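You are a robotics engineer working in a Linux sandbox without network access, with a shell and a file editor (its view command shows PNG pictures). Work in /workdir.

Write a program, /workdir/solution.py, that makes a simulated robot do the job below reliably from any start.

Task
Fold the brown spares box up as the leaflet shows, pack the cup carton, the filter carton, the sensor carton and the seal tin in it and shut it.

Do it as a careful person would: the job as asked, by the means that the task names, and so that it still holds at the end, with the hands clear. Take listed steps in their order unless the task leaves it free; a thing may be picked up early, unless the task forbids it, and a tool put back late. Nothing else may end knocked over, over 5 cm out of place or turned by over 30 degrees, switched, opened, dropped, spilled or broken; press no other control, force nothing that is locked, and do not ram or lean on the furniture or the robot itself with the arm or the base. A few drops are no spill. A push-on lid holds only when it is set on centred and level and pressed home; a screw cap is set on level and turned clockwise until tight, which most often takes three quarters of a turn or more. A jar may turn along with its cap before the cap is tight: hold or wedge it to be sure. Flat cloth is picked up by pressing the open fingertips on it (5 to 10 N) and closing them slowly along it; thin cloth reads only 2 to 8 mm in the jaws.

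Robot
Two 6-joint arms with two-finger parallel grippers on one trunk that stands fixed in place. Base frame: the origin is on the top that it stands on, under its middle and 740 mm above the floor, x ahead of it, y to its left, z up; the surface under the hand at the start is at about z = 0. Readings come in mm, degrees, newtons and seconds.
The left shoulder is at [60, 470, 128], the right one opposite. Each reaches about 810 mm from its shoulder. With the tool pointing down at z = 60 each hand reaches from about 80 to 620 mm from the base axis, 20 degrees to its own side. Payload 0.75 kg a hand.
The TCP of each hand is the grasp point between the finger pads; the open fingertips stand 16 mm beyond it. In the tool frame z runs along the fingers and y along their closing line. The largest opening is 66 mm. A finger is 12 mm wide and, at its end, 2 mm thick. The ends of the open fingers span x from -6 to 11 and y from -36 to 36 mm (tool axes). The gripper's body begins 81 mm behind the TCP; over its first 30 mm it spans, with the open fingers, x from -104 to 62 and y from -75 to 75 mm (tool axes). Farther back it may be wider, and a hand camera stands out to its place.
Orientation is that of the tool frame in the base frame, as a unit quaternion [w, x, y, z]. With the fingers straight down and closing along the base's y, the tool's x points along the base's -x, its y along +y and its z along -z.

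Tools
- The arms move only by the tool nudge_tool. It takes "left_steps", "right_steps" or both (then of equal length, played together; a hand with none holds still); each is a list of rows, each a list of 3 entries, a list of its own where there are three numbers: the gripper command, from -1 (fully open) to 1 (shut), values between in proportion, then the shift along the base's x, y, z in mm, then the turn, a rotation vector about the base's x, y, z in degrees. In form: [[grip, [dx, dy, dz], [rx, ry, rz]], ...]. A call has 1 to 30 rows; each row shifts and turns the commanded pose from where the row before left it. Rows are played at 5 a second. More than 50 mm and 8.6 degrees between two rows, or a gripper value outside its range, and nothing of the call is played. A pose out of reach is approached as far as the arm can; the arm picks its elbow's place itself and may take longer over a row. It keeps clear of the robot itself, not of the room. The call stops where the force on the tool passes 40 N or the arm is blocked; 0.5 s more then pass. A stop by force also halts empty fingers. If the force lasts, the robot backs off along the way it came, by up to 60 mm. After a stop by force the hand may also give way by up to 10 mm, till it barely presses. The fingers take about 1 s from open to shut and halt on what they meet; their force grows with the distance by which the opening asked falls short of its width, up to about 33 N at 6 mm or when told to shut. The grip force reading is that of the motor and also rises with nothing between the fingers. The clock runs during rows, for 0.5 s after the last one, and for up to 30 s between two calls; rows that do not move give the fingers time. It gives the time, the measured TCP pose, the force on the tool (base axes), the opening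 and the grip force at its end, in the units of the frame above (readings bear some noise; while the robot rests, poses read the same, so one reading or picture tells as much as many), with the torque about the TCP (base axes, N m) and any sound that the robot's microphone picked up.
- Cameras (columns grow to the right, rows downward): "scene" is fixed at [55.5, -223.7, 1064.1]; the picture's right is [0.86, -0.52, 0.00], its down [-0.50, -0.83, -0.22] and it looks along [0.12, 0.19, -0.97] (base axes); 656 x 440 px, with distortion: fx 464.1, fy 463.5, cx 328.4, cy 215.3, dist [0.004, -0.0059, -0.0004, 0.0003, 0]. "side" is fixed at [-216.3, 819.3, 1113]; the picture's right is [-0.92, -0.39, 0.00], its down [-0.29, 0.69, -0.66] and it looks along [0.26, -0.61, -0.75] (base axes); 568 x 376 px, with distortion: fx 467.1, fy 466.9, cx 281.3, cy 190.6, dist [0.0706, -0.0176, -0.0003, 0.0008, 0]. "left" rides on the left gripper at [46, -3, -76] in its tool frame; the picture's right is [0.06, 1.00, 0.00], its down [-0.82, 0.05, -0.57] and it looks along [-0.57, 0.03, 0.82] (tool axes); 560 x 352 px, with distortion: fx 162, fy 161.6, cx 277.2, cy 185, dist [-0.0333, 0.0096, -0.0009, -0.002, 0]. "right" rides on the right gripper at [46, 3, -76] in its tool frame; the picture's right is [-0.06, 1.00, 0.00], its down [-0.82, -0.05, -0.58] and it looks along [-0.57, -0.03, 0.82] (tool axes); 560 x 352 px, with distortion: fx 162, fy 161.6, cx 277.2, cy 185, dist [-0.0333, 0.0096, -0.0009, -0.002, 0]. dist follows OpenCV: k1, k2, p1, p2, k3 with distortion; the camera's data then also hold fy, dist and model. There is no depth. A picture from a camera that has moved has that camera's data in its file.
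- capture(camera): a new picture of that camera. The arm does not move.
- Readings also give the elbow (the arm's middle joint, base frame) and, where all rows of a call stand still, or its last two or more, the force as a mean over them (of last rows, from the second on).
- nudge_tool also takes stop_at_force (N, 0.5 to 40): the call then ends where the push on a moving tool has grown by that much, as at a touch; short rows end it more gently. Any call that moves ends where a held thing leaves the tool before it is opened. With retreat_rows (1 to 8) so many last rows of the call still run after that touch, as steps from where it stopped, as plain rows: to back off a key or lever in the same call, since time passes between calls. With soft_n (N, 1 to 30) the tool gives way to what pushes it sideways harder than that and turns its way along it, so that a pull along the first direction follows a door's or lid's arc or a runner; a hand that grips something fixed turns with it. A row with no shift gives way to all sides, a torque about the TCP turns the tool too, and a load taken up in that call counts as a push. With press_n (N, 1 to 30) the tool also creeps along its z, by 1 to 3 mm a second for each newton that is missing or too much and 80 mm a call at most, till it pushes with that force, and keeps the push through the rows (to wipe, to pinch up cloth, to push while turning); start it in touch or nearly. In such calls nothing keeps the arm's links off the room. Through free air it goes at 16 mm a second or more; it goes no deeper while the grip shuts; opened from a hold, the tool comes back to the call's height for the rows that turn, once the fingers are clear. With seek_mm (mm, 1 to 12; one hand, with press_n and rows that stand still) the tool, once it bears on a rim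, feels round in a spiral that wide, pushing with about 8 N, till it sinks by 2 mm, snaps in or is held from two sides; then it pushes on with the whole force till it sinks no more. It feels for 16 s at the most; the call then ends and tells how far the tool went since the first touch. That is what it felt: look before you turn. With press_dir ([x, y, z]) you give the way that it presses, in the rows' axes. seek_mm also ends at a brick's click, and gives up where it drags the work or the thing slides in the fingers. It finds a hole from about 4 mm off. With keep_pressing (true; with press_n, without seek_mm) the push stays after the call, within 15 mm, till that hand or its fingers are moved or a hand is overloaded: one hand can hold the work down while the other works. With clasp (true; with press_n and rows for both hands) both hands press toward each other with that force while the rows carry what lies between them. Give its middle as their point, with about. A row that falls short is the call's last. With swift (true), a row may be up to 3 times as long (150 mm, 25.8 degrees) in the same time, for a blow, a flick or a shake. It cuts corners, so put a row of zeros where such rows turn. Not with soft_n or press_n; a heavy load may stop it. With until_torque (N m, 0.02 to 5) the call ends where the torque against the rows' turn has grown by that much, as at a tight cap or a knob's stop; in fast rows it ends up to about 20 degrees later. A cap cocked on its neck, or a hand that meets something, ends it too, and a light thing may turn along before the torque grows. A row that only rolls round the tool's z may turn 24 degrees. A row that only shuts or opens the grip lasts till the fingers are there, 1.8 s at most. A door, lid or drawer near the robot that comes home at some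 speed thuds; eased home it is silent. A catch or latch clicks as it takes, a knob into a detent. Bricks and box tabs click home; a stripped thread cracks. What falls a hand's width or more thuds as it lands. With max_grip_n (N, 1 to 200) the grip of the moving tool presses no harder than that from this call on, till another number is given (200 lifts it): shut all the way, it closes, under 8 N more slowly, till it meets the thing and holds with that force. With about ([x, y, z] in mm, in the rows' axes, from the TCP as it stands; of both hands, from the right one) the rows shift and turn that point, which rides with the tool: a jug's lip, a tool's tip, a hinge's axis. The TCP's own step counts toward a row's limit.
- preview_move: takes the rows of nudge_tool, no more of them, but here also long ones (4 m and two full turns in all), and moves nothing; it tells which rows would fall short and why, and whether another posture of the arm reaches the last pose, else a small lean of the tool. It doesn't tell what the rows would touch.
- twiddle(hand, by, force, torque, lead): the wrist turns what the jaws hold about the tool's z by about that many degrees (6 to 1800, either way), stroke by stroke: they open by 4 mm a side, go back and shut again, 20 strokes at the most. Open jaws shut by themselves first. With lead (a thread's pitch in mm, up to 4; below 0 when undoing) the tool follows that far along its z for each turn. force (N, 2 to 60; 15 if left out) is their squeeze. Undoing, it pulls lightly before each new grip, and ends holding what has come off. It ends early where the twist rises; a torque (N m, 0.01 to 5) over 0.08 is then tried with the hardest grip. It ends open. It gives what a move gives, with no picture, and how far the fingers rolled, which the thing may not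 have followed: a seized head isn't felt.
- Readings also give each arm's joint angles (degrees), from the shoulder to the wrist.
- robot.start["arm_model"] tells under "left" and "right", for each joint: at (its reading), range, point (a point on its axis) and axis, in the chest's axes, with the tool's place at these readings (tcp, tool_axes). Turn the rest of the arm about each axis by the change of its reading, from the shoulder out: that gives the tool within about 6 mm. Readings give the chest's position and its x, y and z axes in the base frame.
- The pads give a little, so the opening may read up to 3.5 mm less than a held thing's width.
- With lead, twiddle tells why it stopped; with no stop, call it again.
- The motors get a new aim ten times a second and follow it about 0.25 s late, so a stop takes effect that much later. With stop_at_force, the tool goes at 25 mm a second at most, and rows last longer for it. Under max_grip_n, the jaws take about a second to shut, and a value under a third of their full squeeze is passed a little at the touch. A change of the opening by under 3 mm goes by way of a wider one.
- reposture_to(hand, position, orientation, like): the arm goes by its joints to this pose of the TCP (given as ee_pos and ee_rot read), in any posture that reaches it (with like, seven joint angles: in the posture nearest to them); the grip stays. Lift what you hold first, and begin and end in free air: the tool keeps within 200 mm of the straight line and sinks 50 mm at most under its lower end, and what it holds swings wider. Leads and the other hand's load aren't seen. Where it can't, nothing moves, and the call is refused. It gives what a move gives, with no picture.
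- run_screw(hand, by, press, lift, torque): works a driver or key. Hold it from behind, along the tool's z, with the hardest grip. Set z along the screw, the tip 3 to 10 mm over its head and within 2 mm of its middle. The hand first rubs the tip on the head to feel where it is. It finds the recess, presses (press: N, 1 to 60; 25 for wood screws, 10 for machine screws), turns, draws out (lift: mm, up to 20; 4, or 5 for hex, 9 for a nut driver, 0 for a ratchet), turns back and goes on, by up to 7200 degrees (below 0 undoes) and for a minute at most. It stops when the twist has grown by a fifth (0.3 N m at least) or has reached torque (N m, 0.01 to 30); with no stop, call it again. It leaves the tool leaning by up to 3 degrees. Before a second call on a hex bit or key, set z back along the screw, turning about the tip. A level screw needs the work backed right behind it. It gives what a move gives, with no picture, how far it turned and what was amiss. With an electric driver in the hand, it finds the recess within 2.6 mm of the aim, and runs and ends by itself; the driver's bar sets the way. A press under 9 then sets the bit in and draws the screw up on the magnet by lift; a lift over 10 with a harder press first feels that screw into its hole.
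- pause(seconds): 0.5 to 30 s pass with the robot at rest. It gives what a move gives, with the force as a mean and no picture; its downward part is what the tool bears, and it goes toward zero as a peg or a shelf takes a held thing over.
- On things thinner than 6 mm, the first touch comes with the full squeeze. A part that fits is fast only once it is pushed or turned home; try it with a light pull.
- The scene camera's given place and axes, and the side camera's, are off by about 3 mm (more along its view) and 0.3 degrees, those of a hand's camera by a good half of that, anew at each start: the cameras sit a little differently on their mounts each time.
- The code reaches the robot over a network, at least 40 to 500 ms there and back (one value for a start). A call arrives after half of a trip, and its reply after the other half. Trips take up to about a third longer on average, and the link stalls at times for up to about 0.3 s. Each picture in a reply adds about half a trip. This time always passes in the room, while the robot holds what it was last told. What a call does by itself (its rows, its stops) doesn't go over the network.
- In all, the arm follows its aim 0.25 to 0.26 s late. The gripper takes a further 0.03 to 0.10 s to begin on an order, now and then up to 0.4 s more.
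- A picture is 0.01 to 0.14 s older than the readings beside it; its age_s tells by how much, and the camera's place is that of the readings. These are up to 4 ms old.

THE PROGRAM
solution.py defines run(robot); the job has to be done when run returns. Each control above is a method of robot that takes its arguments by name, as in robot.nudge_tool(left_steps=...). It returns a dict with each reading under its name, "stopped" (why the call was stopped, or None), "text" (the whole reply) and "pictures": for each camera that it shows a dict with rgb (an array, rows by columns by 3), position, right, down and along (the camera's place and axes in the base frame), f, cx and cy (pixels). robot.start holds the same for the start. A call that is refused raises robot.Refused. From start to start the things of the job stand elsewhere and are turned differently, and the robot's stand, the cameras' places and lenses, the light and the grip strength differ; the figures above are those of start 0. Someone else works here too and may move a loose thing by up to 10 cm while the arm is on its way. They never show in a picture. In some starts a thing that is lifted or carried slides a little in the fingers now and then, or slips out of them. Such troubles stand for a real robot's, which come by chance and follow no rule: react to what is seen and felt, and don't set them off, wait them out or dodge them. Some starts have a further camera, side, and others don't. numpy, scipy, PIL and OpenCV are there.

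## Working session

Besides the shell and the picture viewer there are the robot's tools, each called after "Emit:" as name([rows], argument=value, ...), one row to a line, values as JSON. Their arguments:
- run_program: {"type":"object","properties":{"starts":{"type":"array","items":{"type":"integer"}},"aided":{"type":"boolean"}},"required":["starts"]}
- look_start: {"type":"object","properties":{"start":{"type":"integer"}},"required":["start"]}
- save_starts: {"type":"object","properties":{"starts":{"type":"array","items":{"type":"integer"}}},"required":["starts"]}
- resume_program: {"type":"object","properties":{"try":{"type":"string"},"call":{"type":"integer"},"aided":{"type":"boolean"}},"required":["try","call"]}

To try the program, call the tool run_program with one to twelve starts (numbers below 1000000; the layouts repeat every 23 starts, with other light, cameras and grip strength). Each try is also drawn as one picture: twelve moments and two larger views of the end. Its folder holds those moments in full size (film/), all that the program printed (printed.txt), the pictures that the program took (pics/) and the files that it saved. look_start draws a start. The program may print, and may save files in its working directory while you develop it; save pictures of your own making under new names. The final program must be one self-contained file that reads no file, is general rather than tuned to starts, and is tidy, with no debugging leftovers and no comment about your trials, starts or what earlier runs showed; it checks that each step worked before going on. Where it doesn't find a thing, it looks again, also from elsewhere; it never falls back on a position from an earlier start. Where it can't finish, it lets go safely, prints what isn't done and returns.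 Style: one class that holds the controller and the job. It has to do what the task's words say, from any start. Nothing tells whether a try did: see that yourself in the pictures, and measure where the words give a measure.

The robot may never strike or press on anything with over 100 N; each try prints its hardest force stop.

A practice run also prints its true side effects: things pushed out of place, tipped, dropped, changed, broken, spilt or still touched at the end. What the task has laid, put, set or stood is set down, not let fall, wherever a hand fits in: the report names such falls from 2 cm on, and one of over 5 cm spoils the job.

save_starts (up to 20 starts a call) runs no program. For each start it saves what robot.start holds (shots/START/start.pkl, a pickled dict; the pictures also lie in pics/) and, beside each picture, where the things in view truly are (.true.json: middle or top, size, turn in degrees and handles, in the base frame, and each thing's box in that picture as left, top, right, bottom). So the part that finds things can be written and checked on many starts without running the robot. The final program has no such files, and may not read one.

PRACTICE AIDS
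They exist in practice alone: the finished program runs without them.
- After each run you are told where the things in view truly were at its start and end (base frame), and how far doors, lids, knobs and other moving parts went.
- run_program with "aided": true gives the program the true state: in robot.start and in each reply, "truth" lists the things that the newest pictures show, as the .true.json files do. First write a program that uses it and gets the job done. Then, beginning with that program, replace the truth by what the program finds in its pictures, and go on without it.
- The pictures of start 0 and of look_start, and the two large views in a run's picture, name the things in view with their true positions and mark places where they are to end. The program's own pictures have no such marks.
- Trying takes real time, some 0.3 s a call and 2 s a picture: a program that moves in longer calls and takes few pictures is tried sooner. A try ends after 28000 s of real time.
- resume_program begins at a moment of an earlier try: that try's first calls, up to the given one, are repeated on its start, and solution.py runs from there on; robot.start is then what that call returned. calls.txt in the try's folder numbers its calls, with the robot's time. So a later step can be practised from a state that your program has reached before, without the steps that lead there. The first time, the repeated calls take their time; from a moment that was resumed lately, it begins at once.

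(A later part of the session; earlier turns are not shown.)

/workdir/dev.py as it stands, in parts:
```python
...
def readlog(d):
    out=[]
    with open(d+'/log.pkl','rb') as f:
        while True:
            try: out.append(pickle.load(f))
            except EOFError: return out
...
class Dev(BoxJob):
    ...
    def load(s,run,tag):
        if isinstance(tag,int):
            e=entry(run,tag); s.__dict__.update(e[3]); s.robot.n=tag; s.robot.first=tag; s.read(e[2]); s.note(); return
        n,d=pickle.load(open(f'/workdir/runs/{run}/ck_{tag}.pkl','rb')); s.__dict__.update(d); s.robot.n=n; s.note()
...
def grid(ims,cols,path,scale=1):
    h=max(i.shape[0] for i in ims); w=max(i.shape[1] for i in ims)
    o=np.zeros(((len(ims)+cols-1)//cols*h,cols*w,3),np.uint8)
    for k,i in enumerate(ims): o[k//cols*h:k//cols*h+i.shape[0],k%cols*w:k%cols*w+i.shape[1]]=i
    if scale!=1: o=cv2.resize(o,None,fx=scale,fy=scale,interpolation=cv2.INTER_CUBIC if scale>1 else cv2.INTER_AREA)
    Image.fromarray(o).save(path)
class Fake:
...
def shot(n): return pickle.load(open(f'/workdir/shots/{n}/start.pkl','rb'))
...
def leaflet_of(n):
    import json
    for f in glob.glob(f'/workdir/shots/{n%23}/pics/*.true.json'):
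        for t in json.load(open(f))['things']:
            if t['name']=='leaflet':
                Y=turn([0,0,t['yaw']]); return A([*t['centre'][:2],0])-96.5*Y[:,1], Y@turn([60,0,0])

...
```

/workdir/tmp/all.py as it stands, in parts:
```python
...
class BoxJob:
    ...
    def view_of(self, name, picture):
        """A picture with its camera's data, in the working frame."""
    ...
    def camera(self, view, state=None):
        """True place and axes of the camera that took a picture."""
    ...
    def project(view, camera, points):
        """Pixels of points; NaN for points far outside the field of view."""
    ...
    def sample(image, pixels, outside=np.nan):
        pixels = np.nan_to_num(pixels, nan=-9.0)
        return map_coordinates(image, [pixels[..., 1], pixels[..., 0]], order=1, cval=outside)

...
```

```bash
cd /workdir
cp solution.py tmp/exp032.py; ls runs/026_start10 runs/027_start10; cut -c1-170 runs/025_start10/out.txt | grep -v CLOSE; cut -c1-170 runs/026_start10/out.txt | grep -v CLOSE;  cut -c1-170 runs/027_start10/out.txt | grep -v CLOSE | head -20; cat tmp/starts.txt | cut -c1-200
```

```text
runs/026_start10:
calls.txt
ck_a.last
ck_a.pkl
film.png
first.txt
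log.pkl
out.txt
printed.txt
solution.py

runs/027_start10:
calls.txt
ck_a.last
ck_a.pkl
ck_b.last
ck_b.pkl
ck_c.last
ck_c.pkl
ck_d.last
ck_d.pkl
film.png
first.txt
log.pkl
out.txt
printed.txt
solution.py
[156] [  50.  -145.7   29.7] 0 r tip [  52.5 -146.6   28.6] F [  1.  -2. -12.] w 0.0 box [209, 98, -1, 0] front=22
[157] [  50.  -135.4   43.5] 0 r tip [  52.7 -137.    42.6] F [  0.  -1. -10.] w 0.0 box [209, 98, -1, 0] front=31 fe+=83
[158] [  50.  -122.8   55.4] 0 r tip [  53.3 -123.8   55.1] F [ -6. -14.   1.] w 0.0 box [209, 98, -1, 0] front=42 fe+=85
[159] [  50.  -111.6   69.4] 0 r tip [  51.8 -113.2   67.1] F [-1. -4. -9.] w 0.0 box [209, 98, -1, 0] front=51 fe-=81
[160] [ 50.  -93.1  84.4] 20 r tip [ 51.3 -94.4  81.5] F [ -6. -12.  -1.] w 19.5 box [209, 98, -1, 0] front=66 rim=7 inner=6 fe+=88 fe-=84
[161] [ 50.  -70.2  92. ] 50 r tip [ 51.3 -70.1  90.9] F [ -5. -14.   0.] w 49.9 box [208, 98, -1, 0] front=83 fe-=88
[162] [ 50.  -41.4  80.7] 64 r tip [ 51.6 -41.8  81.1] F [ -4. -16.   4.] w 63.6 box [208, 98, -1, 0] front=91 rim=27 inner=13 fe+=90 fe-=94
[163] [ 50.  -28.4  56.7] 55 r tip [ 52.3 -27.1  57.1] F [ -4. -13.   5.] w 55.7 box [208, 98, -1, 0] rim=71 side-=86 fe-=98
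[164] [ 50.  -29.2  39.3] 48 r tip [ 47.  -25.6  38.1] F [ -6. -11.   5.] w 48.7 box [208, 98, -1, 0] rim=98 inner=16 side-=90 fe-=91
[165] [ 50.  -34.2  30. ] 48 r tip [ 46.8 -36.9  22.9] F [ -7. -12.   3.] w 48.8 box [208, 98, -1, 0] front=89 inner=48 fe-=90
[166] [ 50.  -41.2  21.6] 41 r tip [ 48.6 -42.8  17.5] F [ -8. -10.   5.] w 42.8 box [208, 98, -1, 0] inner=61
[167] [ 50.  -49.3  16.2] 33 r tip [ 49.9 -47.2  17. ] F [-7. -6.  4.] w 35.9 box [207, 91, 2, 0] 
[167] CHECKPOINT f2 call 167 t 398.5
[168] pinched 26.0 [] r tip [ 49.8 -58.   18.6] F [-2. -4.  4.] w 27.7 box [207, 90, 2, 0] inner=57
[169] pinched 20.0 [] r tip [ 49.  -59.   18.6] F [ 9. 28. -3.] w 21.9 box [207, 91, 2, 0] inner=62
[170] pinched 15.0 [] r tip [ 48.6 -59.5  18.8] F [10. 31. -4.] w 20.1 box [206, 90, 2, 0] rim=92 inner=69
[171] pinched 10.0 [] r tip [ 48.  -61.1  19.4] F [ 9. 28. -6.] w 17.5 box [206, 90, 2, 0] rim=84 inner=80
[172] pinched 0.0 [] r tip [ 48.  -61.3  19.6] F [ 6. 21. -6.] w 17.3 box [206, 90, 2, 0] inner=82
[173] pinched [] r tip [ 48.  -61.3  19.6] F [ 6. 21. -6.] w 17.3 box [205, 90, 2, 1] rim=80 inner=88
[173] CHECKPOINT f3 call 173 t 411.0
[174] up 6 [] r tip [ 49.3 -63.5  24.1] F [ -6. -12. -12.] w 10.8 box [206, 91, 2, 4] rim=70 inner=105 side+=92
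[175] up 12 [] r tip [ 50.3 -63.7  24.4] F [ 2. 10. -9.] w 9.5 box [206, 91, 2, 5] inner=108 back=2
[176] up 18 [] r tip [ 51.3 -63.6  25. ] F [  2.   8. -13.] w 8.6 box [207, 91, 2, 5] inner=110
[177] open [] r tip [ 49.6 -65.5  16. ] F [-4. -7.  2.] w 23.7 box [206, 91, 2, 0] rim=74 inner=96 back=0 side+=90
[177] CHECKPOINT f4 call 177 t 419.8
[177] level [] gf 19.1 r tip [ 49.6 -63.8  22.1] F [ 4. 11.  9.] w 8.1 box [206, 92, 2, 2] inner=110
[178] down [] gf 19.6 r tip [ 48.5 -63.9  20.3] F [ 8. 19. 19.] w 8.2 box [206, 92, 2, 0] rim=73 inner=107 back=0
[179] tilt -8 [] gf 20.9 r tip [ 48.3 -63.1  19.5] F [10. 29.  0.] w 10.1 box [206, 91, 2, 0] 
[180] tilt -16 [] gf 21.2 r tip [ 47.7 -62.6  18.9] F [ 9. 31. -1.] w 14.8 box [205, 90, 2, 0] inner=105
[181] tilt 0 ['heard: click, click'] gf 20.1 r tip [ 47.2 -66.   17. ] F [-10. -23.   6.] w 8.6 box [204, 88, 3, 0] rim=82 inner=98 side+=90
[182] open ['heard: click, click'] gf 0.0 r tip [ 48.2 -65.1  18.4] F [-0. -1. -6.] w 21.7 box [204, 89, 3, 0] 
[182] CHECKPOINT a call 182 t 429.8
[187]  r tip [ 48.7 -66.8  22.5] F [ 6. 17.  2.] w 8.8 box [183, 25, 0, 0] 
[189] CHECKPOINT a call 189 t 443.7
[189] hold left 26.0 None
[193] lifted r tip [97.  20.9 43.6] F [ 8. 16. -4.] w 2.1 box [192, 17, 1, 10] 
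[193] hold right 14.0 None
[195] under l tip [ 40.1 270.7  13.3] F [-8. 11.  4.] w 0.0 box [197, 13, 1, 10] 
[196] down r tip [100.3  25.6  23.9] F [ 9.  7. 24.] w 2.1 box [195, 17, 1, 0] back=8 lid=10 flap=2
[197] [ 40.  269.7  49. ] l tip [ 38.  270.5  48. ] F [ -0.  -0. -10.] w 0.0 box [195, 17, 1, 0] back=11
[198] [ 40.  253.7  84. ] l tip [ 39.3 254.7  81.8] F [  0.   2. -10.] w 0.0 box [195, 17, 1, 0] back=14 lid=18 flap=3
[199] [ 40.  227.  121.6] l tip [ 39.7 227.5 119.9] F [ 0.  1. -9.] w 0.0 box [195, 17, 1, 0] back=16 lid=31
[200] [ 40.  193.  152.8] l tip [ 39.3 194.4 150.2] F [-6.  7. -6.] w 0.0 box [195, 17, 1, 0] lid=44
[201] [ 40.  153.2 176.3] l tip [ 40.7 155.2 172.9] F [-7.  7. -6.] w 0.0 box [194, 16, 1, 0] lid=59
[202] [ 40.  125.9 189.2] l tip [ 40.5 128.2 185.9] F [-6.  8. -4.] w 0.0 box [194, 16, 1, 0] lid=68
[203] [ 40.   92.5 195.1] l tip [ 38.9  94.1 191.5] F [-5.  9. -4.] w 0.0 box [194, 16, 1, 0] back=2 lid=25
[204] [ 40.   53.6 194.4] l tip [ 39.8  54.6 191.1] F [-5. 10. -4.] w 0.0 box [194, 16, 1, 0] 
[206] off l tip [ 40.6 225.6 154.8] F [ 9. -6.  2.] w 0.0 box [194, 17, 1, 0] flap=1
[208] CHECKPOINT b call 208 t 491.9
[208] hold right 23.0 (array([-30. ,   0. ,   4.5]), array([ 20.4,  15.9, -96.6]), array([-81.2, -52.4, -25.8]))
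[216] [104.5 150.7 109. ] l tip [104.2 151.8 109.7] F [-0.  2. -6.] w 0.0 box [187, 17, 0, 0] 
[217] [103.  148.1 111. ] l tip [103.4 148.7 111.3] F [ 0.  1. -7.] w 0.0 box [187, 17, 0, 0] 
0 ['scene', 'right', 'left', 'side'] [290.2, -4.4, 205.8] [283.1, -394.8, 322.2] [  55.5 -223.7 1064.1]
    brown spares box [159.0, 139.0, 2.0] [193.0, 143.0, 3.0] 18.0
    leaflet [486.0, 77.0, 133.0] [420.0, 193.0, 265.0] -90.0
    cup carton [87.0, -313.0, 15.0] [56.0, 38.0, 22.0] 79.0
    filter carton [108.0, -228.0, 14.0] [54.0, 34.0, 20.0] 70.0
    sensor carton [169.0, -335.0, 14.0] [52.0, 32.0, 20.0] 72.0
    seal tin [192.0, -251.0, 14.0] [42.0, 42.0, 19.0] 75.0
   other []
1 ['scene', 'right', 'left', 'side'] [396.7, 469.2, 276.0] [329.7, -382.8, 281.2] [  63.3  -54.1 1146.3]
    brown spares box [163.0, 87.0, 2.0] [193.0, 143.0, 3.0] 0.0
    leaflet [471.0, 79.0, 133.0] [420.0, 193.0, 265.0] -73.0
    cup carton [127.0, -287.0, 15.0] [56.0, 38.0, 22.0] -174.0
    filter carton [40.0, -291.0, 14.0] [54.0, 34.0, 20.0] 177.0
    sensor carton [124.0, -202.0, 14.0] [52.0, 32.0, 20.0] 179.0
    seal tin [37.0, -204.0, 14.0] [42.0, 42.0, 19.0] -178.0
   other ['spares tray']
2 ['scene', 'right', 'left', 'side'] [331.4, 342.7, 310.1] [396.1, -470.0, 204.5] [ 529.4 -388.4 1357.7]
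    brown spares box [179.0, -135.0, 2.0] [193.0, 143.0, 3.0] -145.0
    cup carton [260.0, 365.0, 15.0] [56.0, 38.0, 22.0] -74.0
    filter carton [280.0, 280.0, 14.0] [54.0, 34.0, 20.0] -83.0
    sensor carton [177.0, 347.0, 14.0] [52.0, 32.0, 20.0] -81.0
    seal tin [194.0, 261.0, 14.0] [42.0, 42.0, 19.0] -78.0
   other ['spares tray']
3 ['scene', 'right', 'left', 'side'] [395.4, 471.0, 204.7] [372.7, -469.4, 299.4] [ -70.5   12.2 1160.2]
    brown spares box [184.0, 133.0, 2.0] [193.0, 143.0, 3.0] 27.0
    leaflet [486.0, 111.0, 133.0] [420.0, 193.0, 265.0] -78.0
    cup carton [120.0, -290.0, 15.0] [56.0, 38.0, 22.0] 148.0
    filter carton [49.0, -239.0, 14.0] [54.0, 34.0, 20.0] 139.0
    sensor carton [170.0, -221.0, 14.0] [52.0, 32.0, 20.0] 141.0
    seal tin [101.0, -169.0, 14.0] [42.0, 42.0, 19.0] 144.0
   other []
4 ['scene', 'right', 'left', 'side'] [290.1, -12.0, 204.9] [319.3, -357.6, 283.4] [-307.6  198.8 1352.5]
    brown spares box [179.0, 67.0, 2.0] [193.0, 143.0, 3.0] 37.0
    leaflet [468.0, 33.0, 133.0] [420.0, 193.0, 265.0] -91.0
    cup carton [271.0, -327.0, 15.0] [56.0, 38.0, 22.0] -83.0
    filter carton [277.0, -414.0, 14.0] [54.0, 34.0, 20.0] -92.0
    sensor carton [186.0, -332.0, 14.0] [52.0, 32.0, 20.0] -90.0
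    seal tin [190.0, -419.0, 14.0] [42.0, 42.0, 19.0] -87.0
   other ['spares tray']
5 ['scene', 'right', 'left', 'side'] [374.1, 454.2, 273.5] [396.0, -470.6, 204.4] [ 436.1  -54.6 1097.6]
    brown spares box [174.0, -128.0, 2.0] [193.0, 143.0, 3.0] 160.0
    cup carton [253.0, 334.0, 15.0] [56.0, 38.0, 22.0] -86.0
    filter carton [254.0, 247.0, 14.0] [54.0, 34.0, 20.0] -95.0
    sensor carton [168.0, 334.0, 14.0] [52.0, 32.0, 20.0] -93.0
    seal tin [167.0, 247.0, 14.0] [42.0, 42.0, 19.0] -90.0
   other ['spares tray']
6 ['scene', 'right', 'left', 'side'] [395.8, 469.7, 204.9] [273.1, -317.7, 326.7] [-100.5 -208.5 1077.3]
    brown spares box [151.0, 105.0, 2.0] [193.0, 143.0, 3.0] 0.0
    leaflet [473.0, 155.0, 133.0] [420.0, 193.0, 265.0] -84.0
    cup carton [161.0, -297.0, 15.0] [56.0, 38.0, 22.0] -155.0
    filter carton [80.0, -329.0, 14.0] [54.0, 34.0, 20.0] -164.0
    sensor carton [130.0, -218.0, 14.0] [52.0, 32.0, 20.0] -162.0
    seal tin [48.0, -248.0, 14.0] [42.0, 42.0, 19.0] -159.0
   other ['spares tray']
7 ['scene', 'right', 'left', 'side'] [312.8, 486.3, 260.9] [290.2, 0.3, 206.1] [ 405.3  276.7 1102.2]
    brown spares box [187.0, -119.0, 2.0] [193.0, 143.0, 3.0] -151.0
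    cup carton [55.0, 317.0, 15.0] [56.0, 38.0, 22.0] -24.0
    filter carton [133.0, 277.0, 14.0] [54.0, 34.0, 20.0] -33.0
    sensor carton [15.0, 242.0, 14.0] [52.0, 32.0, 20.0] -31.0
    seal tin [91.0, 200.0, 14.0] [42.0, 42.0, 19.0] -28.0
   other []
8 ['scene', 'right', 'left', 'side'] [396.8, 470.1, 290.4] [310.4, -280.6, 295.1] [-153.4   68.3 1043.9]
    brown spares box [224.0, 93.0, 2.0] [193.0, 143.0, 3.0] -9.0
    cup carton [165.0, -276.0, 15.0] [56.0, 38.0, 22.0] 93.0
    filter carton [165.0, -189.0, 14.0] [54.0, 34.0, 20.0] 84.0
    sensor carton [250.0, -276.0, 14.0] [52.0, 32.0, 20.0] 86.0
    seal tin [252.0, -189.0, 14.0] [42.0, 42.0, 19.0] 89.0
   other ['spares tray']
9 ['scene', 'right', 'left', 'side'] [395.6, 469.8, 204.1] [320.0, -366.9, 332.3] [-130.6  207.  1038.1]
    brown spares box [186.0, 85.0, 2.0] [193.0, 143.0, 3.0] 11.0
    leaflet [470.0, 126.0, 133.0] [420.0, 193.0, 265.0] -74.0
    cup carton [195.0, -299.0, 15.0] [56.0, 38.0, 22.0] 110.0
    filter carton [170.0, -216.0, 14.0] [54.0, 34.0, 20.0] 101.0
    sensor carton [276.0, -276.0, 14.0] [52.0, 32.0, 20.0] 103.0
    seal tin [253.0, -192.0, 14.0] [42.0, 42.0, 19.0] 106.0
   other ['spares tray']
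10 ['scene', 'right', 'left', 'side'] [353.1, 32.6, 205.1] [397.6, -448.7, 276.4] [ -15.4 -311.4 1056.2]
    brown spares box [216.0, 93.0, 2.0] [193.0, 143.0, 3.0] 1.0
    leaflet [492.0, 107.0, 133.0] [420.0, 193.0, 265.0] -85.0
    cup carton [227.0, -287.0, 15.0] [56.0, 38.0, 22.0] 140.0
    filter carton [164.0, -227.0, 14.0] [54.0, 34.0, 20.0] 131.0
    sensor carton [286.0, -226.0, 14.0] [52.0, 32.0, 20.0] 133.0
    seal tin [224.0, -164.0, 14.0] [42.0, 42.0, 19.0] 136.0
   other []
11 ['scene', 'right', 'left', 'side'] [396.5, 469.5, 256.6] [349.6, -386.8, 262.4] [-134.7 -171.5 1112.9]
    brown spares box [196.0, 145.0, 2.0] [193.0, 143.0, 3.0] -2.0
    leaflet [469.0, 114.0, 133.0] [420.0, 193.0, 265.0] -85.0
    cup carton [71.0, -310.0, 15.0] [56.0, 38.0, 22.0] 122.0
    filter carton [29.0, -234.0, 14.0] [54.0, 34.0, 20.0] 113.0
    sensor carton [146.0, -270.0, 14.0] [52.0, 32.0, 20.0] 115.0
    seal tin [106.0, -193.0, 14.0] [42.0, 42.0, 19.0] 118.0
   other ['spares tray']
12 ['scene', 'right', 'left', 'side'] [395.0, 469.6, 204.6] [311.5, -358.4, 335.5] [  13.1   53.6 1104. ]
    brown spares box [201.0, 98.0, 2.0] [193.0, 143.0, 3.0] -9.0
    leaflet [477.0, 147.0, 133.0] [420.0, 193.0, 265.0] -98.0
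    cup carton [191.0, -346.0, 15.0] [56.0, 38.0, 22.0] 114.0
    filter carton [161.0, -265.0, 14.0] [54.0, 34.0, 20.0] 105.0
    sensor carton [271.0, -317.0, 14.0] [52.0, 32.0, 20.0] 107.0
    seal tin [242.0, -235.0, 14.0] [42.0, 42.0, 19.0] 110.0
   other ['spares tray']
13 ['scene', 'right', 'left', 'side'] [395.5, 469.6, 204.9] [255.4, -392.5, 321.5] [ -34.3  235.9 1071.7]
    brown spares box [168.0, 62.0, 2.0] [193.0, 143.0, 3.0] 8.0
    leaflet [483.0, 123.0, 133.0] [420.0, 193.0, 265.0] -105.0
    cup carton [159.0, -270.0, 15.0] [56.0, 38.0, 22.0] 87.0
    filter carton [169.0, -183.0, 14.0] [54.0, 34.0, 20.0] 78.0
    sensor carton [244.0, -280.0, 14.0] [52.0, 32.0, 20.0] 80.0
    seal tin [255.0, -194.0, 14.0] [42.0, 42.0, 19.0] 83.0
   other ['spares tray']
14 ['scene', 'right', 'left', 'side'] [395.3, 471.0, 204.2] [295.7, -384.3, 336.2] [ -48.   -49.2 1105.3]
    brown spares box [185.0, 80.0, 2.0] [193.0, 143.0, 3.0] -10.0
    leaflet [491.0, 154.0, 133.0] [420.0, 193.0, 265.0] -75.0
    cup carton [184.0, -250.0, 15.0] [56.0, 38.0, 22.0] -166.0
    filter carton [98.0, -265.0, 14.0] [54.0, 34.0, 20.0] -175.0
    sensor carton [169.0, -166.0, 14.0] [52.0, 32.0, 20.0] -173.0
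    seal tin [83.0, -180.0, 14.0] [42.0, 42.0, 19.0] -170.0
   other ['spares tray']
15 ['scene', 'right', 'left', 'side'] [268.9, 231.4, 320.8] [353.3, -23.4, 204.8] [-13.7 234.  983. ]
    brown spares box [172.0, -143.0, 2.0] [193.0, 143.0, 3.0] 146.0
    cup carton [268.0, 191.0, 15.0] [56.0, 38.0, 22.0] -168.0
    filter carton [182.0, 178.0, 14.0] [54.0, 34.0, 20.0] -177.0
    sensor carton [256.0, 275.0, 14.0] [52.0, 32.0, 20.0] -175.0
    seal tin [170.0, 264.0, 14.0] [42.0, 42.0, 19.0] -172.0
   other ['spares tray']
16 ['scene', 'right', 'left', 'side'] [396.1, 470.0, 204.1] [312.2, -395.8, 320.3] [-104.7 -155.4 1048.6]
    brown spares box [210.0, 67.0, 2.0] [193.0, 143.0, 3.0] 4.0
    leaflet [492.0, 79.0, 133.0] [420.0, 193.0, 265.0] -90.0
    cup carton [157.0, -241.0, 15.0] [56.0, 38.0, 22.0] 29.0
    filter carton [235.0, -203.0, 14.0] [54.0, 34.0, 20.0] 20.0
    sensor carton [193.0, -318.0, 14.0] [52.0, 32.0, 20.0] 22.0
    seal tin [272.0, -282.0, 14.0] [42.0, 42.0, 19.0] 25.0
   other ['spares tray']
17 ['scene', 'right', 'left', 'side'] [395.3, 469.5, 204.4] [257.0, -360.8, 322.1] [-214.9 -250.7 1359.1]
    brown spares box [198.0, 61.0, 2.0] [193.0, 143.0, 3.0] -3.0
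    leaflet [464.0, 181.0, 133.0] [420.0, 193.0, 265.0] -82.0
    cup carton [175.0, -285.0, 15.0] [56.0, 38.0, 22.0] 80.0
    filter carton [196.0, -201.0, 14.0] [54.0, 34.0, 20.0] 71.0
    sensor carton [258.0, -306.0, 14.0] [52.0, 32.0, 20.0] 73.0
    seal tin [280.0, -222.0, 14.0] [42.0, 42.0, 19.0] 76.0
   other ['spares tray']
18 ['scene', 'right', 'left', 'side'] [289.7, 5.5, 204.9] [341.1, -351.7, 309.6] [  92.5 -189.4 1043.5]
    brown spares box [179.0, 113.0, 2.0] [193.0, 143.0, 3.0] 17.0
    leaflet [476.0, 113.0, 133.0] [420.0, 193.0, 265.0] -99.0
    cup carton [258.0, -282.0, 15.0] [56.0, 38.0, 22.0] -168.0
    filter carton [171.0, -294.0, 14.0] [54.0, 34.0, 20.0] -177.0
    sensor carton [246.0, -197.0, 14.0] [52.0, 32.0, 20.0] -175.0
    seal tin [160.0, -208.0, 14.0] [42.0, 42.0, 19.0] -172.0
   other []
19 ['scene', 'right', 'left', 'side'] [374.3, 411.7, 238.5] [395.7, -470.8, 204.2] [ 404.6  -44.7 1089.3]
    brown spares box [146.0, -144.0, 2.0] [193.0, 143.0, 3.0] -165.0
    cup carton [134.0, 312.0, 15.0] [56.0, 38.0, 22.0] -42.0
    filter carton [195.0, 250.0, 14.0] [54.0, 34.0, 20.0] -51.0
    sensor carton [72.0, 254.0, 14.0] [52.0, 32.0, 20.0] -49.0
    seal tin [132.0, 190.0, 14.0] [42.0, 42.0, 19.0] -46.0
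   other ['spares tray']
20 ['scene', 'right', 'left', 'side'] [289.8, -14.1, 204.6] [402.7, -387.8, 232.8] [  71.5  229.8 1091. ]
    brown spares box [135.0, 146.0, 2.0] [193.0, 143.0, 3.0] -3.0
    leaflet [494.0, 149.0, 133.0] [420.0, 193.0, 265.0] -99.0
    cup carton [259.0, -284.0, 15.0] [56.0, 38.0, 22.0] -176.0
    filter carton [172.0, -286.0, 14.0] [54.0, 34.0, 20.0] 175.0
    sensor carton [258.0, -199.0, 14.0] [52.0, 32.0, 20.0] 177.0
    seal tin [171.0, -199.0, 14.0] [42.0, 42.0, 19.0] -180.0
   other ['spares tray']
21 ['scene', 'right', 'left', 'side'] [396.8, 469.7, 263.5] [347.2, -348.2, 268.6] [ -12.1  -41.2 1081.5]
    brown spares box [205.0, 77.0, 2.0] [193.0, 143.0, 3.0] -1.0
    leaflet [488.0, 150.0, 133.0] [420.0, 193.0, 265.0] -77.0
    cup carton [273.0, -243.0, 15.0] [56.0, 38.0, 22.0] -143.0
    filter carton [200.0, -291.0, 14.0] [54.0, 34.0, 20.0] -152.0
    sensor carton [227.0, -172.0, 14.0] [52.0, 32.0, 20.0] -150.0
    seal tin [153.0, -218.0, 14.0] [42.0, 42.0, 19.0] -147.0
   other ['spares tray']
22 ['scene', 'right', 'left', 'side'] [289.9, -3.3, 205.3] [286.4, -305.3, 301.0] [ 111.9   14.2 1023.6]
    brown spares box [174.0, 99.0, 2.0] [193.0, 143.0, 3.0] -21.0
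    leaflet [490.0, 124.0, 133.0] [420.0, 193.0, 265.0] -85.0
    cup carton [139.0, -197.0, 15.0] [56.0, 38.0, 22.0] 27.0
    filter carton [219.0, -163.0, 14.0] [54.0, 34.0, 20.0] 18.0
    sensor carton [171.0, -276.0, 14.0] [52.0, 32.0, 20.0] 20.0
    seal tin [252.0, -243.0, 14.0] [42.0, 42.0, 19.0] 23.0
   other ['spares tray']
```

```bash
cd /workdir; tail -n +5 runs/026_start10/solution.py; tail -n +5 runs/027_start10/solution.py | head -14; grep -v CLOSE runs/023_start10/out.txt | cut -c1-150 | head -8; python3 - <<'E'
from dev import *
ims=[shot(n)['pictures']['scene']['rgb'] for n in (0,2,4,7,13,15,17,19,20)]
print([i.shape for i in ims])
grid([cv2.resize(i,(600,400)) for i in ims],3,'tmp/a.png')
E
```

```text
def run(robot):
    j=Dev(robot); j.load('025_start10',176)
    c=1 if j.tool('right')[1][1,1]>0 else -1
    pinch=Stop(A([50.,-66,17.]),lean(0,0,[0,c,0]),0,0.)
    def say(t): j.st('right',0,f'{t} {j.heard} gf {j.robot.last["right_grasp_force"]}')
    j.move('right',[pinch]*3,4); say('level')
    j.move('right',[pinch._replace(push=(0,0,-10))]*3,4); say('down')
    for t in (-8,-16,0,6,0):
        if j.heard: break
        j.move('right',[pinch._replace(rotation=lean(0,t,[0,c,0]),push=(0,0,-5))]*2,4); say(f'tilt {t}')
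    for g in (20,14,10,6):
        if j.heard: break
        j.move('right',[pinch]*5,4,max_grip_n=g); say(f'grip {g}')
    j.move('right',[pinch._replace(opening=22.)]*3,4,max_grip_n=200); say('open')
    j.save('a')
def run(robot):
    j=Dev(robot); j.load('026_start10','a'); j.sync()
    j.assume({'front':90,'rim':82,'inner':98})
    j.release('left'); j.withdraw('left')
    c=1 if j.tool('right')[1][1,1]>0 else -1
    pinch=Stop(A([48.,-68.2,18.]),lean(0,0,[0,c,0]),0,0.)
    j.move('right',[pinch]*4); j.state[SLOT['box']]=[195,25,0]; j.move('right',[pinch],10); j.st('right'); j.sync()
    j.release('right'); j.save('a')
    j.raise_back(); j.sync(); j.save('b')
    j.twist_wing('+'); j.sync(); j.save('c')
    j.press_wing('+'); j.sync(); j.save('d')
[146] hold right 26.0 None
[152] lifted l tip [95.7 25.1 63.9] F [ 8. -9. -3.] w 1.9 box [211, 95, 1, 10] back=2 side+=85 fe+=80 be+=80 fe-=79 be-=79
[152] hold left 25.0 None
[154] under r tip [  51.  -148.7    6.5] F [-6. -9.  4.] w 0.0 box [210, 97, 2, 10] 
[155] down l tip [95.8 20.1 21.7] F [ 5. -3. 18.] w 2.2 box [210, 96, 0, 0] front=17 rim=9 inner=8 back=0 side+=89
[155] CHECKPOINT f1 call 155 t 379.1
[156] [  50.  -149.6   24. ] 0 r tip [  50.7 -149.5   24.6] F [  0.  -1. -10.] w 0.0 box [208, 99, -2, 0] front=20
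[157] [  50.  -137.7   40. ] 0 r tip [  51.8 -139.7   40.2] F [ -1.  -4. -10.] w 0.0 box [208, 99, -2, 0] front=27 rim=12 inner=10 fe+=81
[(440, 656, 3), (440, 656, 3), (440, 656, 3), (440, 656, 3), (440, 656, 3), (440, 656, 3), (440, 656, 3), (440, 656, 3), (440, 656, 3)]
```

View /workdir/tmp/a.png

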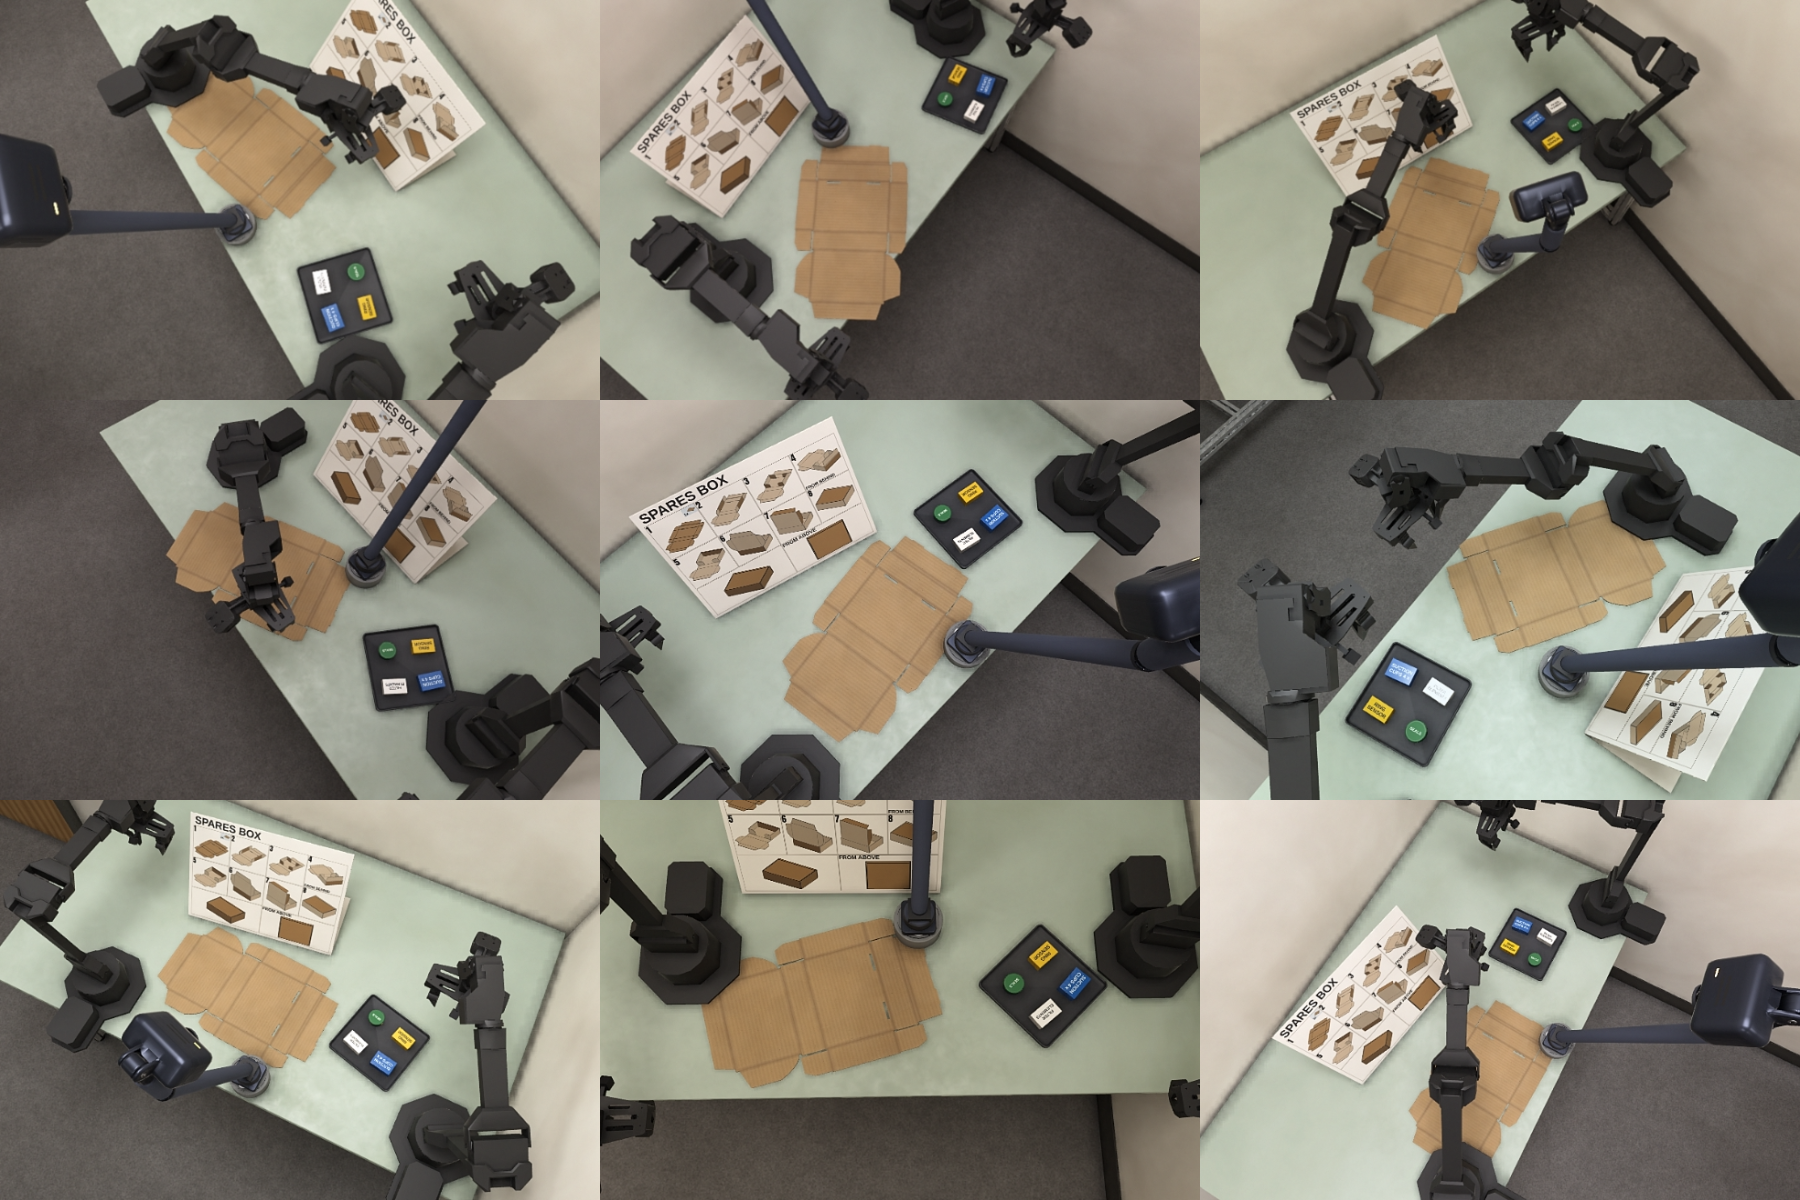

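```bash
cd /workdir; cat > tmp/col.py <<'E'
import sys; sys.path.insert(0,'/workdir')
from dev import *
import json
def things(n):
    T={}
    for f in glob.glob(f'/workdir/shots/{n}/pics/*.true.json'):
        for t in json.load(open(f))['things']: T[t['name']]=t
    return T
if __name__=='__main__':
    S={}
    for n in range(23):
        st=shot(n); j=Dev(Fake(st),False); v=j.view_of('scene',st['pictures']['scene']); T=things(n); cam=j.camera(v)
        def col(P):
            px=j.project(v,cam,A(P,float)); c=np.stack([j.sample(v['rgb'][...,k],px) for k in range(3)],-1); return np.nanmedian(c,0)
        g=A([(a,b,0) for a in range(-12,13,4) for b in range(-12,13,4)],float)
        for k in ('cup carton','filter carton','sensor carton','seal tin'):
            t=T[k]; S.setdefault(k,[]).append(col(g+t['centre']+[0,0,10]))
        S.setdefault('card',[]).append(col(g*4+T['brown spares box']['centre']))
        c=np.mean([T[k]['centre'] for k in ('cup carton','filter carton','sensor carton','seal tin')],0)
        S.setdefault('tray',[]).append(col(g+c-[0,0,10]))
        S.setdefault('table',[]).append(col(g*[3,3,1]+[0,np.sign(c[1])*110,0]))
        L=leaflet_of(n)
        if L: S.setdefault('leaflet',[]).append(col(L[0]+A([(a,b,0) for a in range(-200,200,10) for b in (10,20,100,150)])@L[1].T))
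    for k,c in S.items():
        c=A(c); l=c.mean(1); a=(c[:,0]-c[:,1])/(l+20); b=(c[:,1]-c[:,2])/(l+20)
        print(k.ljust(14),'light',np.nanpercentile(l,[0,15,50,85,100]).round(),'r-g',(np.nanpercentile(a,[0,15,50,85,100])*100).round(),'g-b',(np.nanpercentile(b,[0,15,50,85,100])*100).round())
    print(list(things(8)))
    ims=[]
    for n in (1,8,13,16,5,11):
        st=shot(n); ims+=[cv2.resize(st['pictures']['scene']['rgb'],(525,352))]
    L=readlog('runs/032_start10'); ims+=[e[2]['pictures']['right']['rgb'] for e in L if e[0]=='capture' and 'right' in e[2]['pictures']]
    ims+=[shot(7)['pictures']['left']['rgb'],shot(13)['pictures']['right']['rgb']]
    grid(ims,3,'tmp/a.png')
E
python3 tmp/col.py; tail -n +5 runs/011_start10/solution.py | head -30
```

```text
cup carton     light [110. 129. 143. 159. 196.] r-g [-27. -23. -19. -17. -15.] g-b [-38. -32. -29. -25. -21.]
filter carton  light [170. 189. 208. 232. 254.] r-g [-4.  1.  2.  4.  5.] g-b [-8.  0.  2.  6. 10.]
sensor carton  light [105. 118. 131. 163. 189.] r-g [ 4. 14. 20. 27. 30.] g-b [32. 49. 66. 77. 83.]
seal tin       light [ 68.  76.  91. 105. 134.] r-g [-48. -46. -45. -38. -34.] g-b [21. 32. 36. 44. 48.]
card           light [ 87. 124. 142. 154. 182.] r-g [13. 17. 21. 24. 26.] g-b [16. 23. 26. 29. 31.]
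tray           light [ 48.  54.  69.  80. 105.] r-g [-6. -0.  2.  3.  5.] g-b [-14.  -5.  -2.   2.   5.]
table          light [ 62. 152. 175. 197. 237.] r-g [-9. -5. -3. -2.  4.] g-b [-3.  6.  9. 12. 16.]
leaflet        light [106. 133. 183. 199. 214.] r-g [-1.  3.  5. 12. 21.] g-b [-4.  4.  7. 14. 22.]
['brown spares box', 'cup carton', 'brown spares box inside', 'filter carton', 'sensor carton', 'seal tin', 'spares tray', 'brown spares box lid flap', 'brown spares box right lid wing', 'brown spares box lid', 'brown spares box inner wall', 'brown spares box right front ear', 'brown spares box wall top', 'brown spares box front wall', 'brown spares box right back ear', 'brown spares box left lid wing']
Z=np.zeros(3); A=np.array
def lean(u,v,closing): return aim(A([-np.tan(np.radians(u)),-np.tan(np.radians(v)),-1]),A(closing,float))
def run(robot):
    j=Dev(robot); j.state,j.cover=pickle.load(open('/workdir/tmp/cal10.pkl','rb'))
    n0=np.array([0,0,1,0,1,0.])
    j.reposture('left',j.solve('left',np.array([250,300,200.]),orient(-45,0,0),n0))
    j.reposture('right',j.solve('right',np.array([250,-250,200.]),orient(45,20,0),n0))
    Y=j.box_pose()[1]
    def go(h,stops,step=12,free=False,**k):
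        j.play({h:j.track(h,[(j.place(A(p,float),R,f,o),o,Y@A(push,float)) for p,R,f,o,push in stops],step)},free=free,**k)
    def st(h,f=0,tag=''):
        j.tell(tag,h,'tip',j.fingertip(h,f),'F',j.force[h],'w',j.width[h])
    RR=lean(-15,-42,[-1,0,0]); RL=lean(8,12,[1,0,0])
    for p in ([0,-100,120],[40,-60,60],[0,-30,90],[25,-52,30],[25,-52,10]):
        go('right',[(p,RR,0,0,Z)],25,True); st('right',0,str(p))
    j.settle('right'); st('right',0,'settled')
    go('right',[([25,-52,3],RR,0,0,Z)],3); st('right')
    go('right',[([25,-52,3],RR,0,0,[0,0,-10])],3); st('right')
    for p in ([120,120,120],[130,60,60],[100,80,90],[150,30,30],[150,30,8]):
        go('left',[(p,RL,1,66,Z)],25,True); st('left',1,str(p))
    j.settle('left'); st('left',1,'settled')
    j.capture('scene'); j.capture('left'); j.capture('right')
    j.save('a')
    go('left',[([150,30,0],RL,1,66,Z)],3); st('left',1)
    go('left',[([150,30,0],RL,1,66,[0,0,-2])],3); st('left',1)
    go('left',[([144.7,30,0],RL,1,66,[0,0,-1])],2); st('left',1)
    go('left',[([144.7,30,0],RL,1,66,[-4,0,0])],2); st('left',1); j.capture('left')
    for th in (3,6,10,15,20,30,40,50,60,75,90,105,115):
        t=np.radians(th); e=A([96.5+48.2*np.cos(t)+1.5*np.sin(t),30,1.5+48.2*np.sin(t)-1.5*np.cos(t)-min(th/8,8)])
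        go('left',[(e,RL,1,66,-4*max(0,1-th/70)*A([np.cos(t),0,np.sin(t)]))],4); st('left',1,f'th{th}')
```

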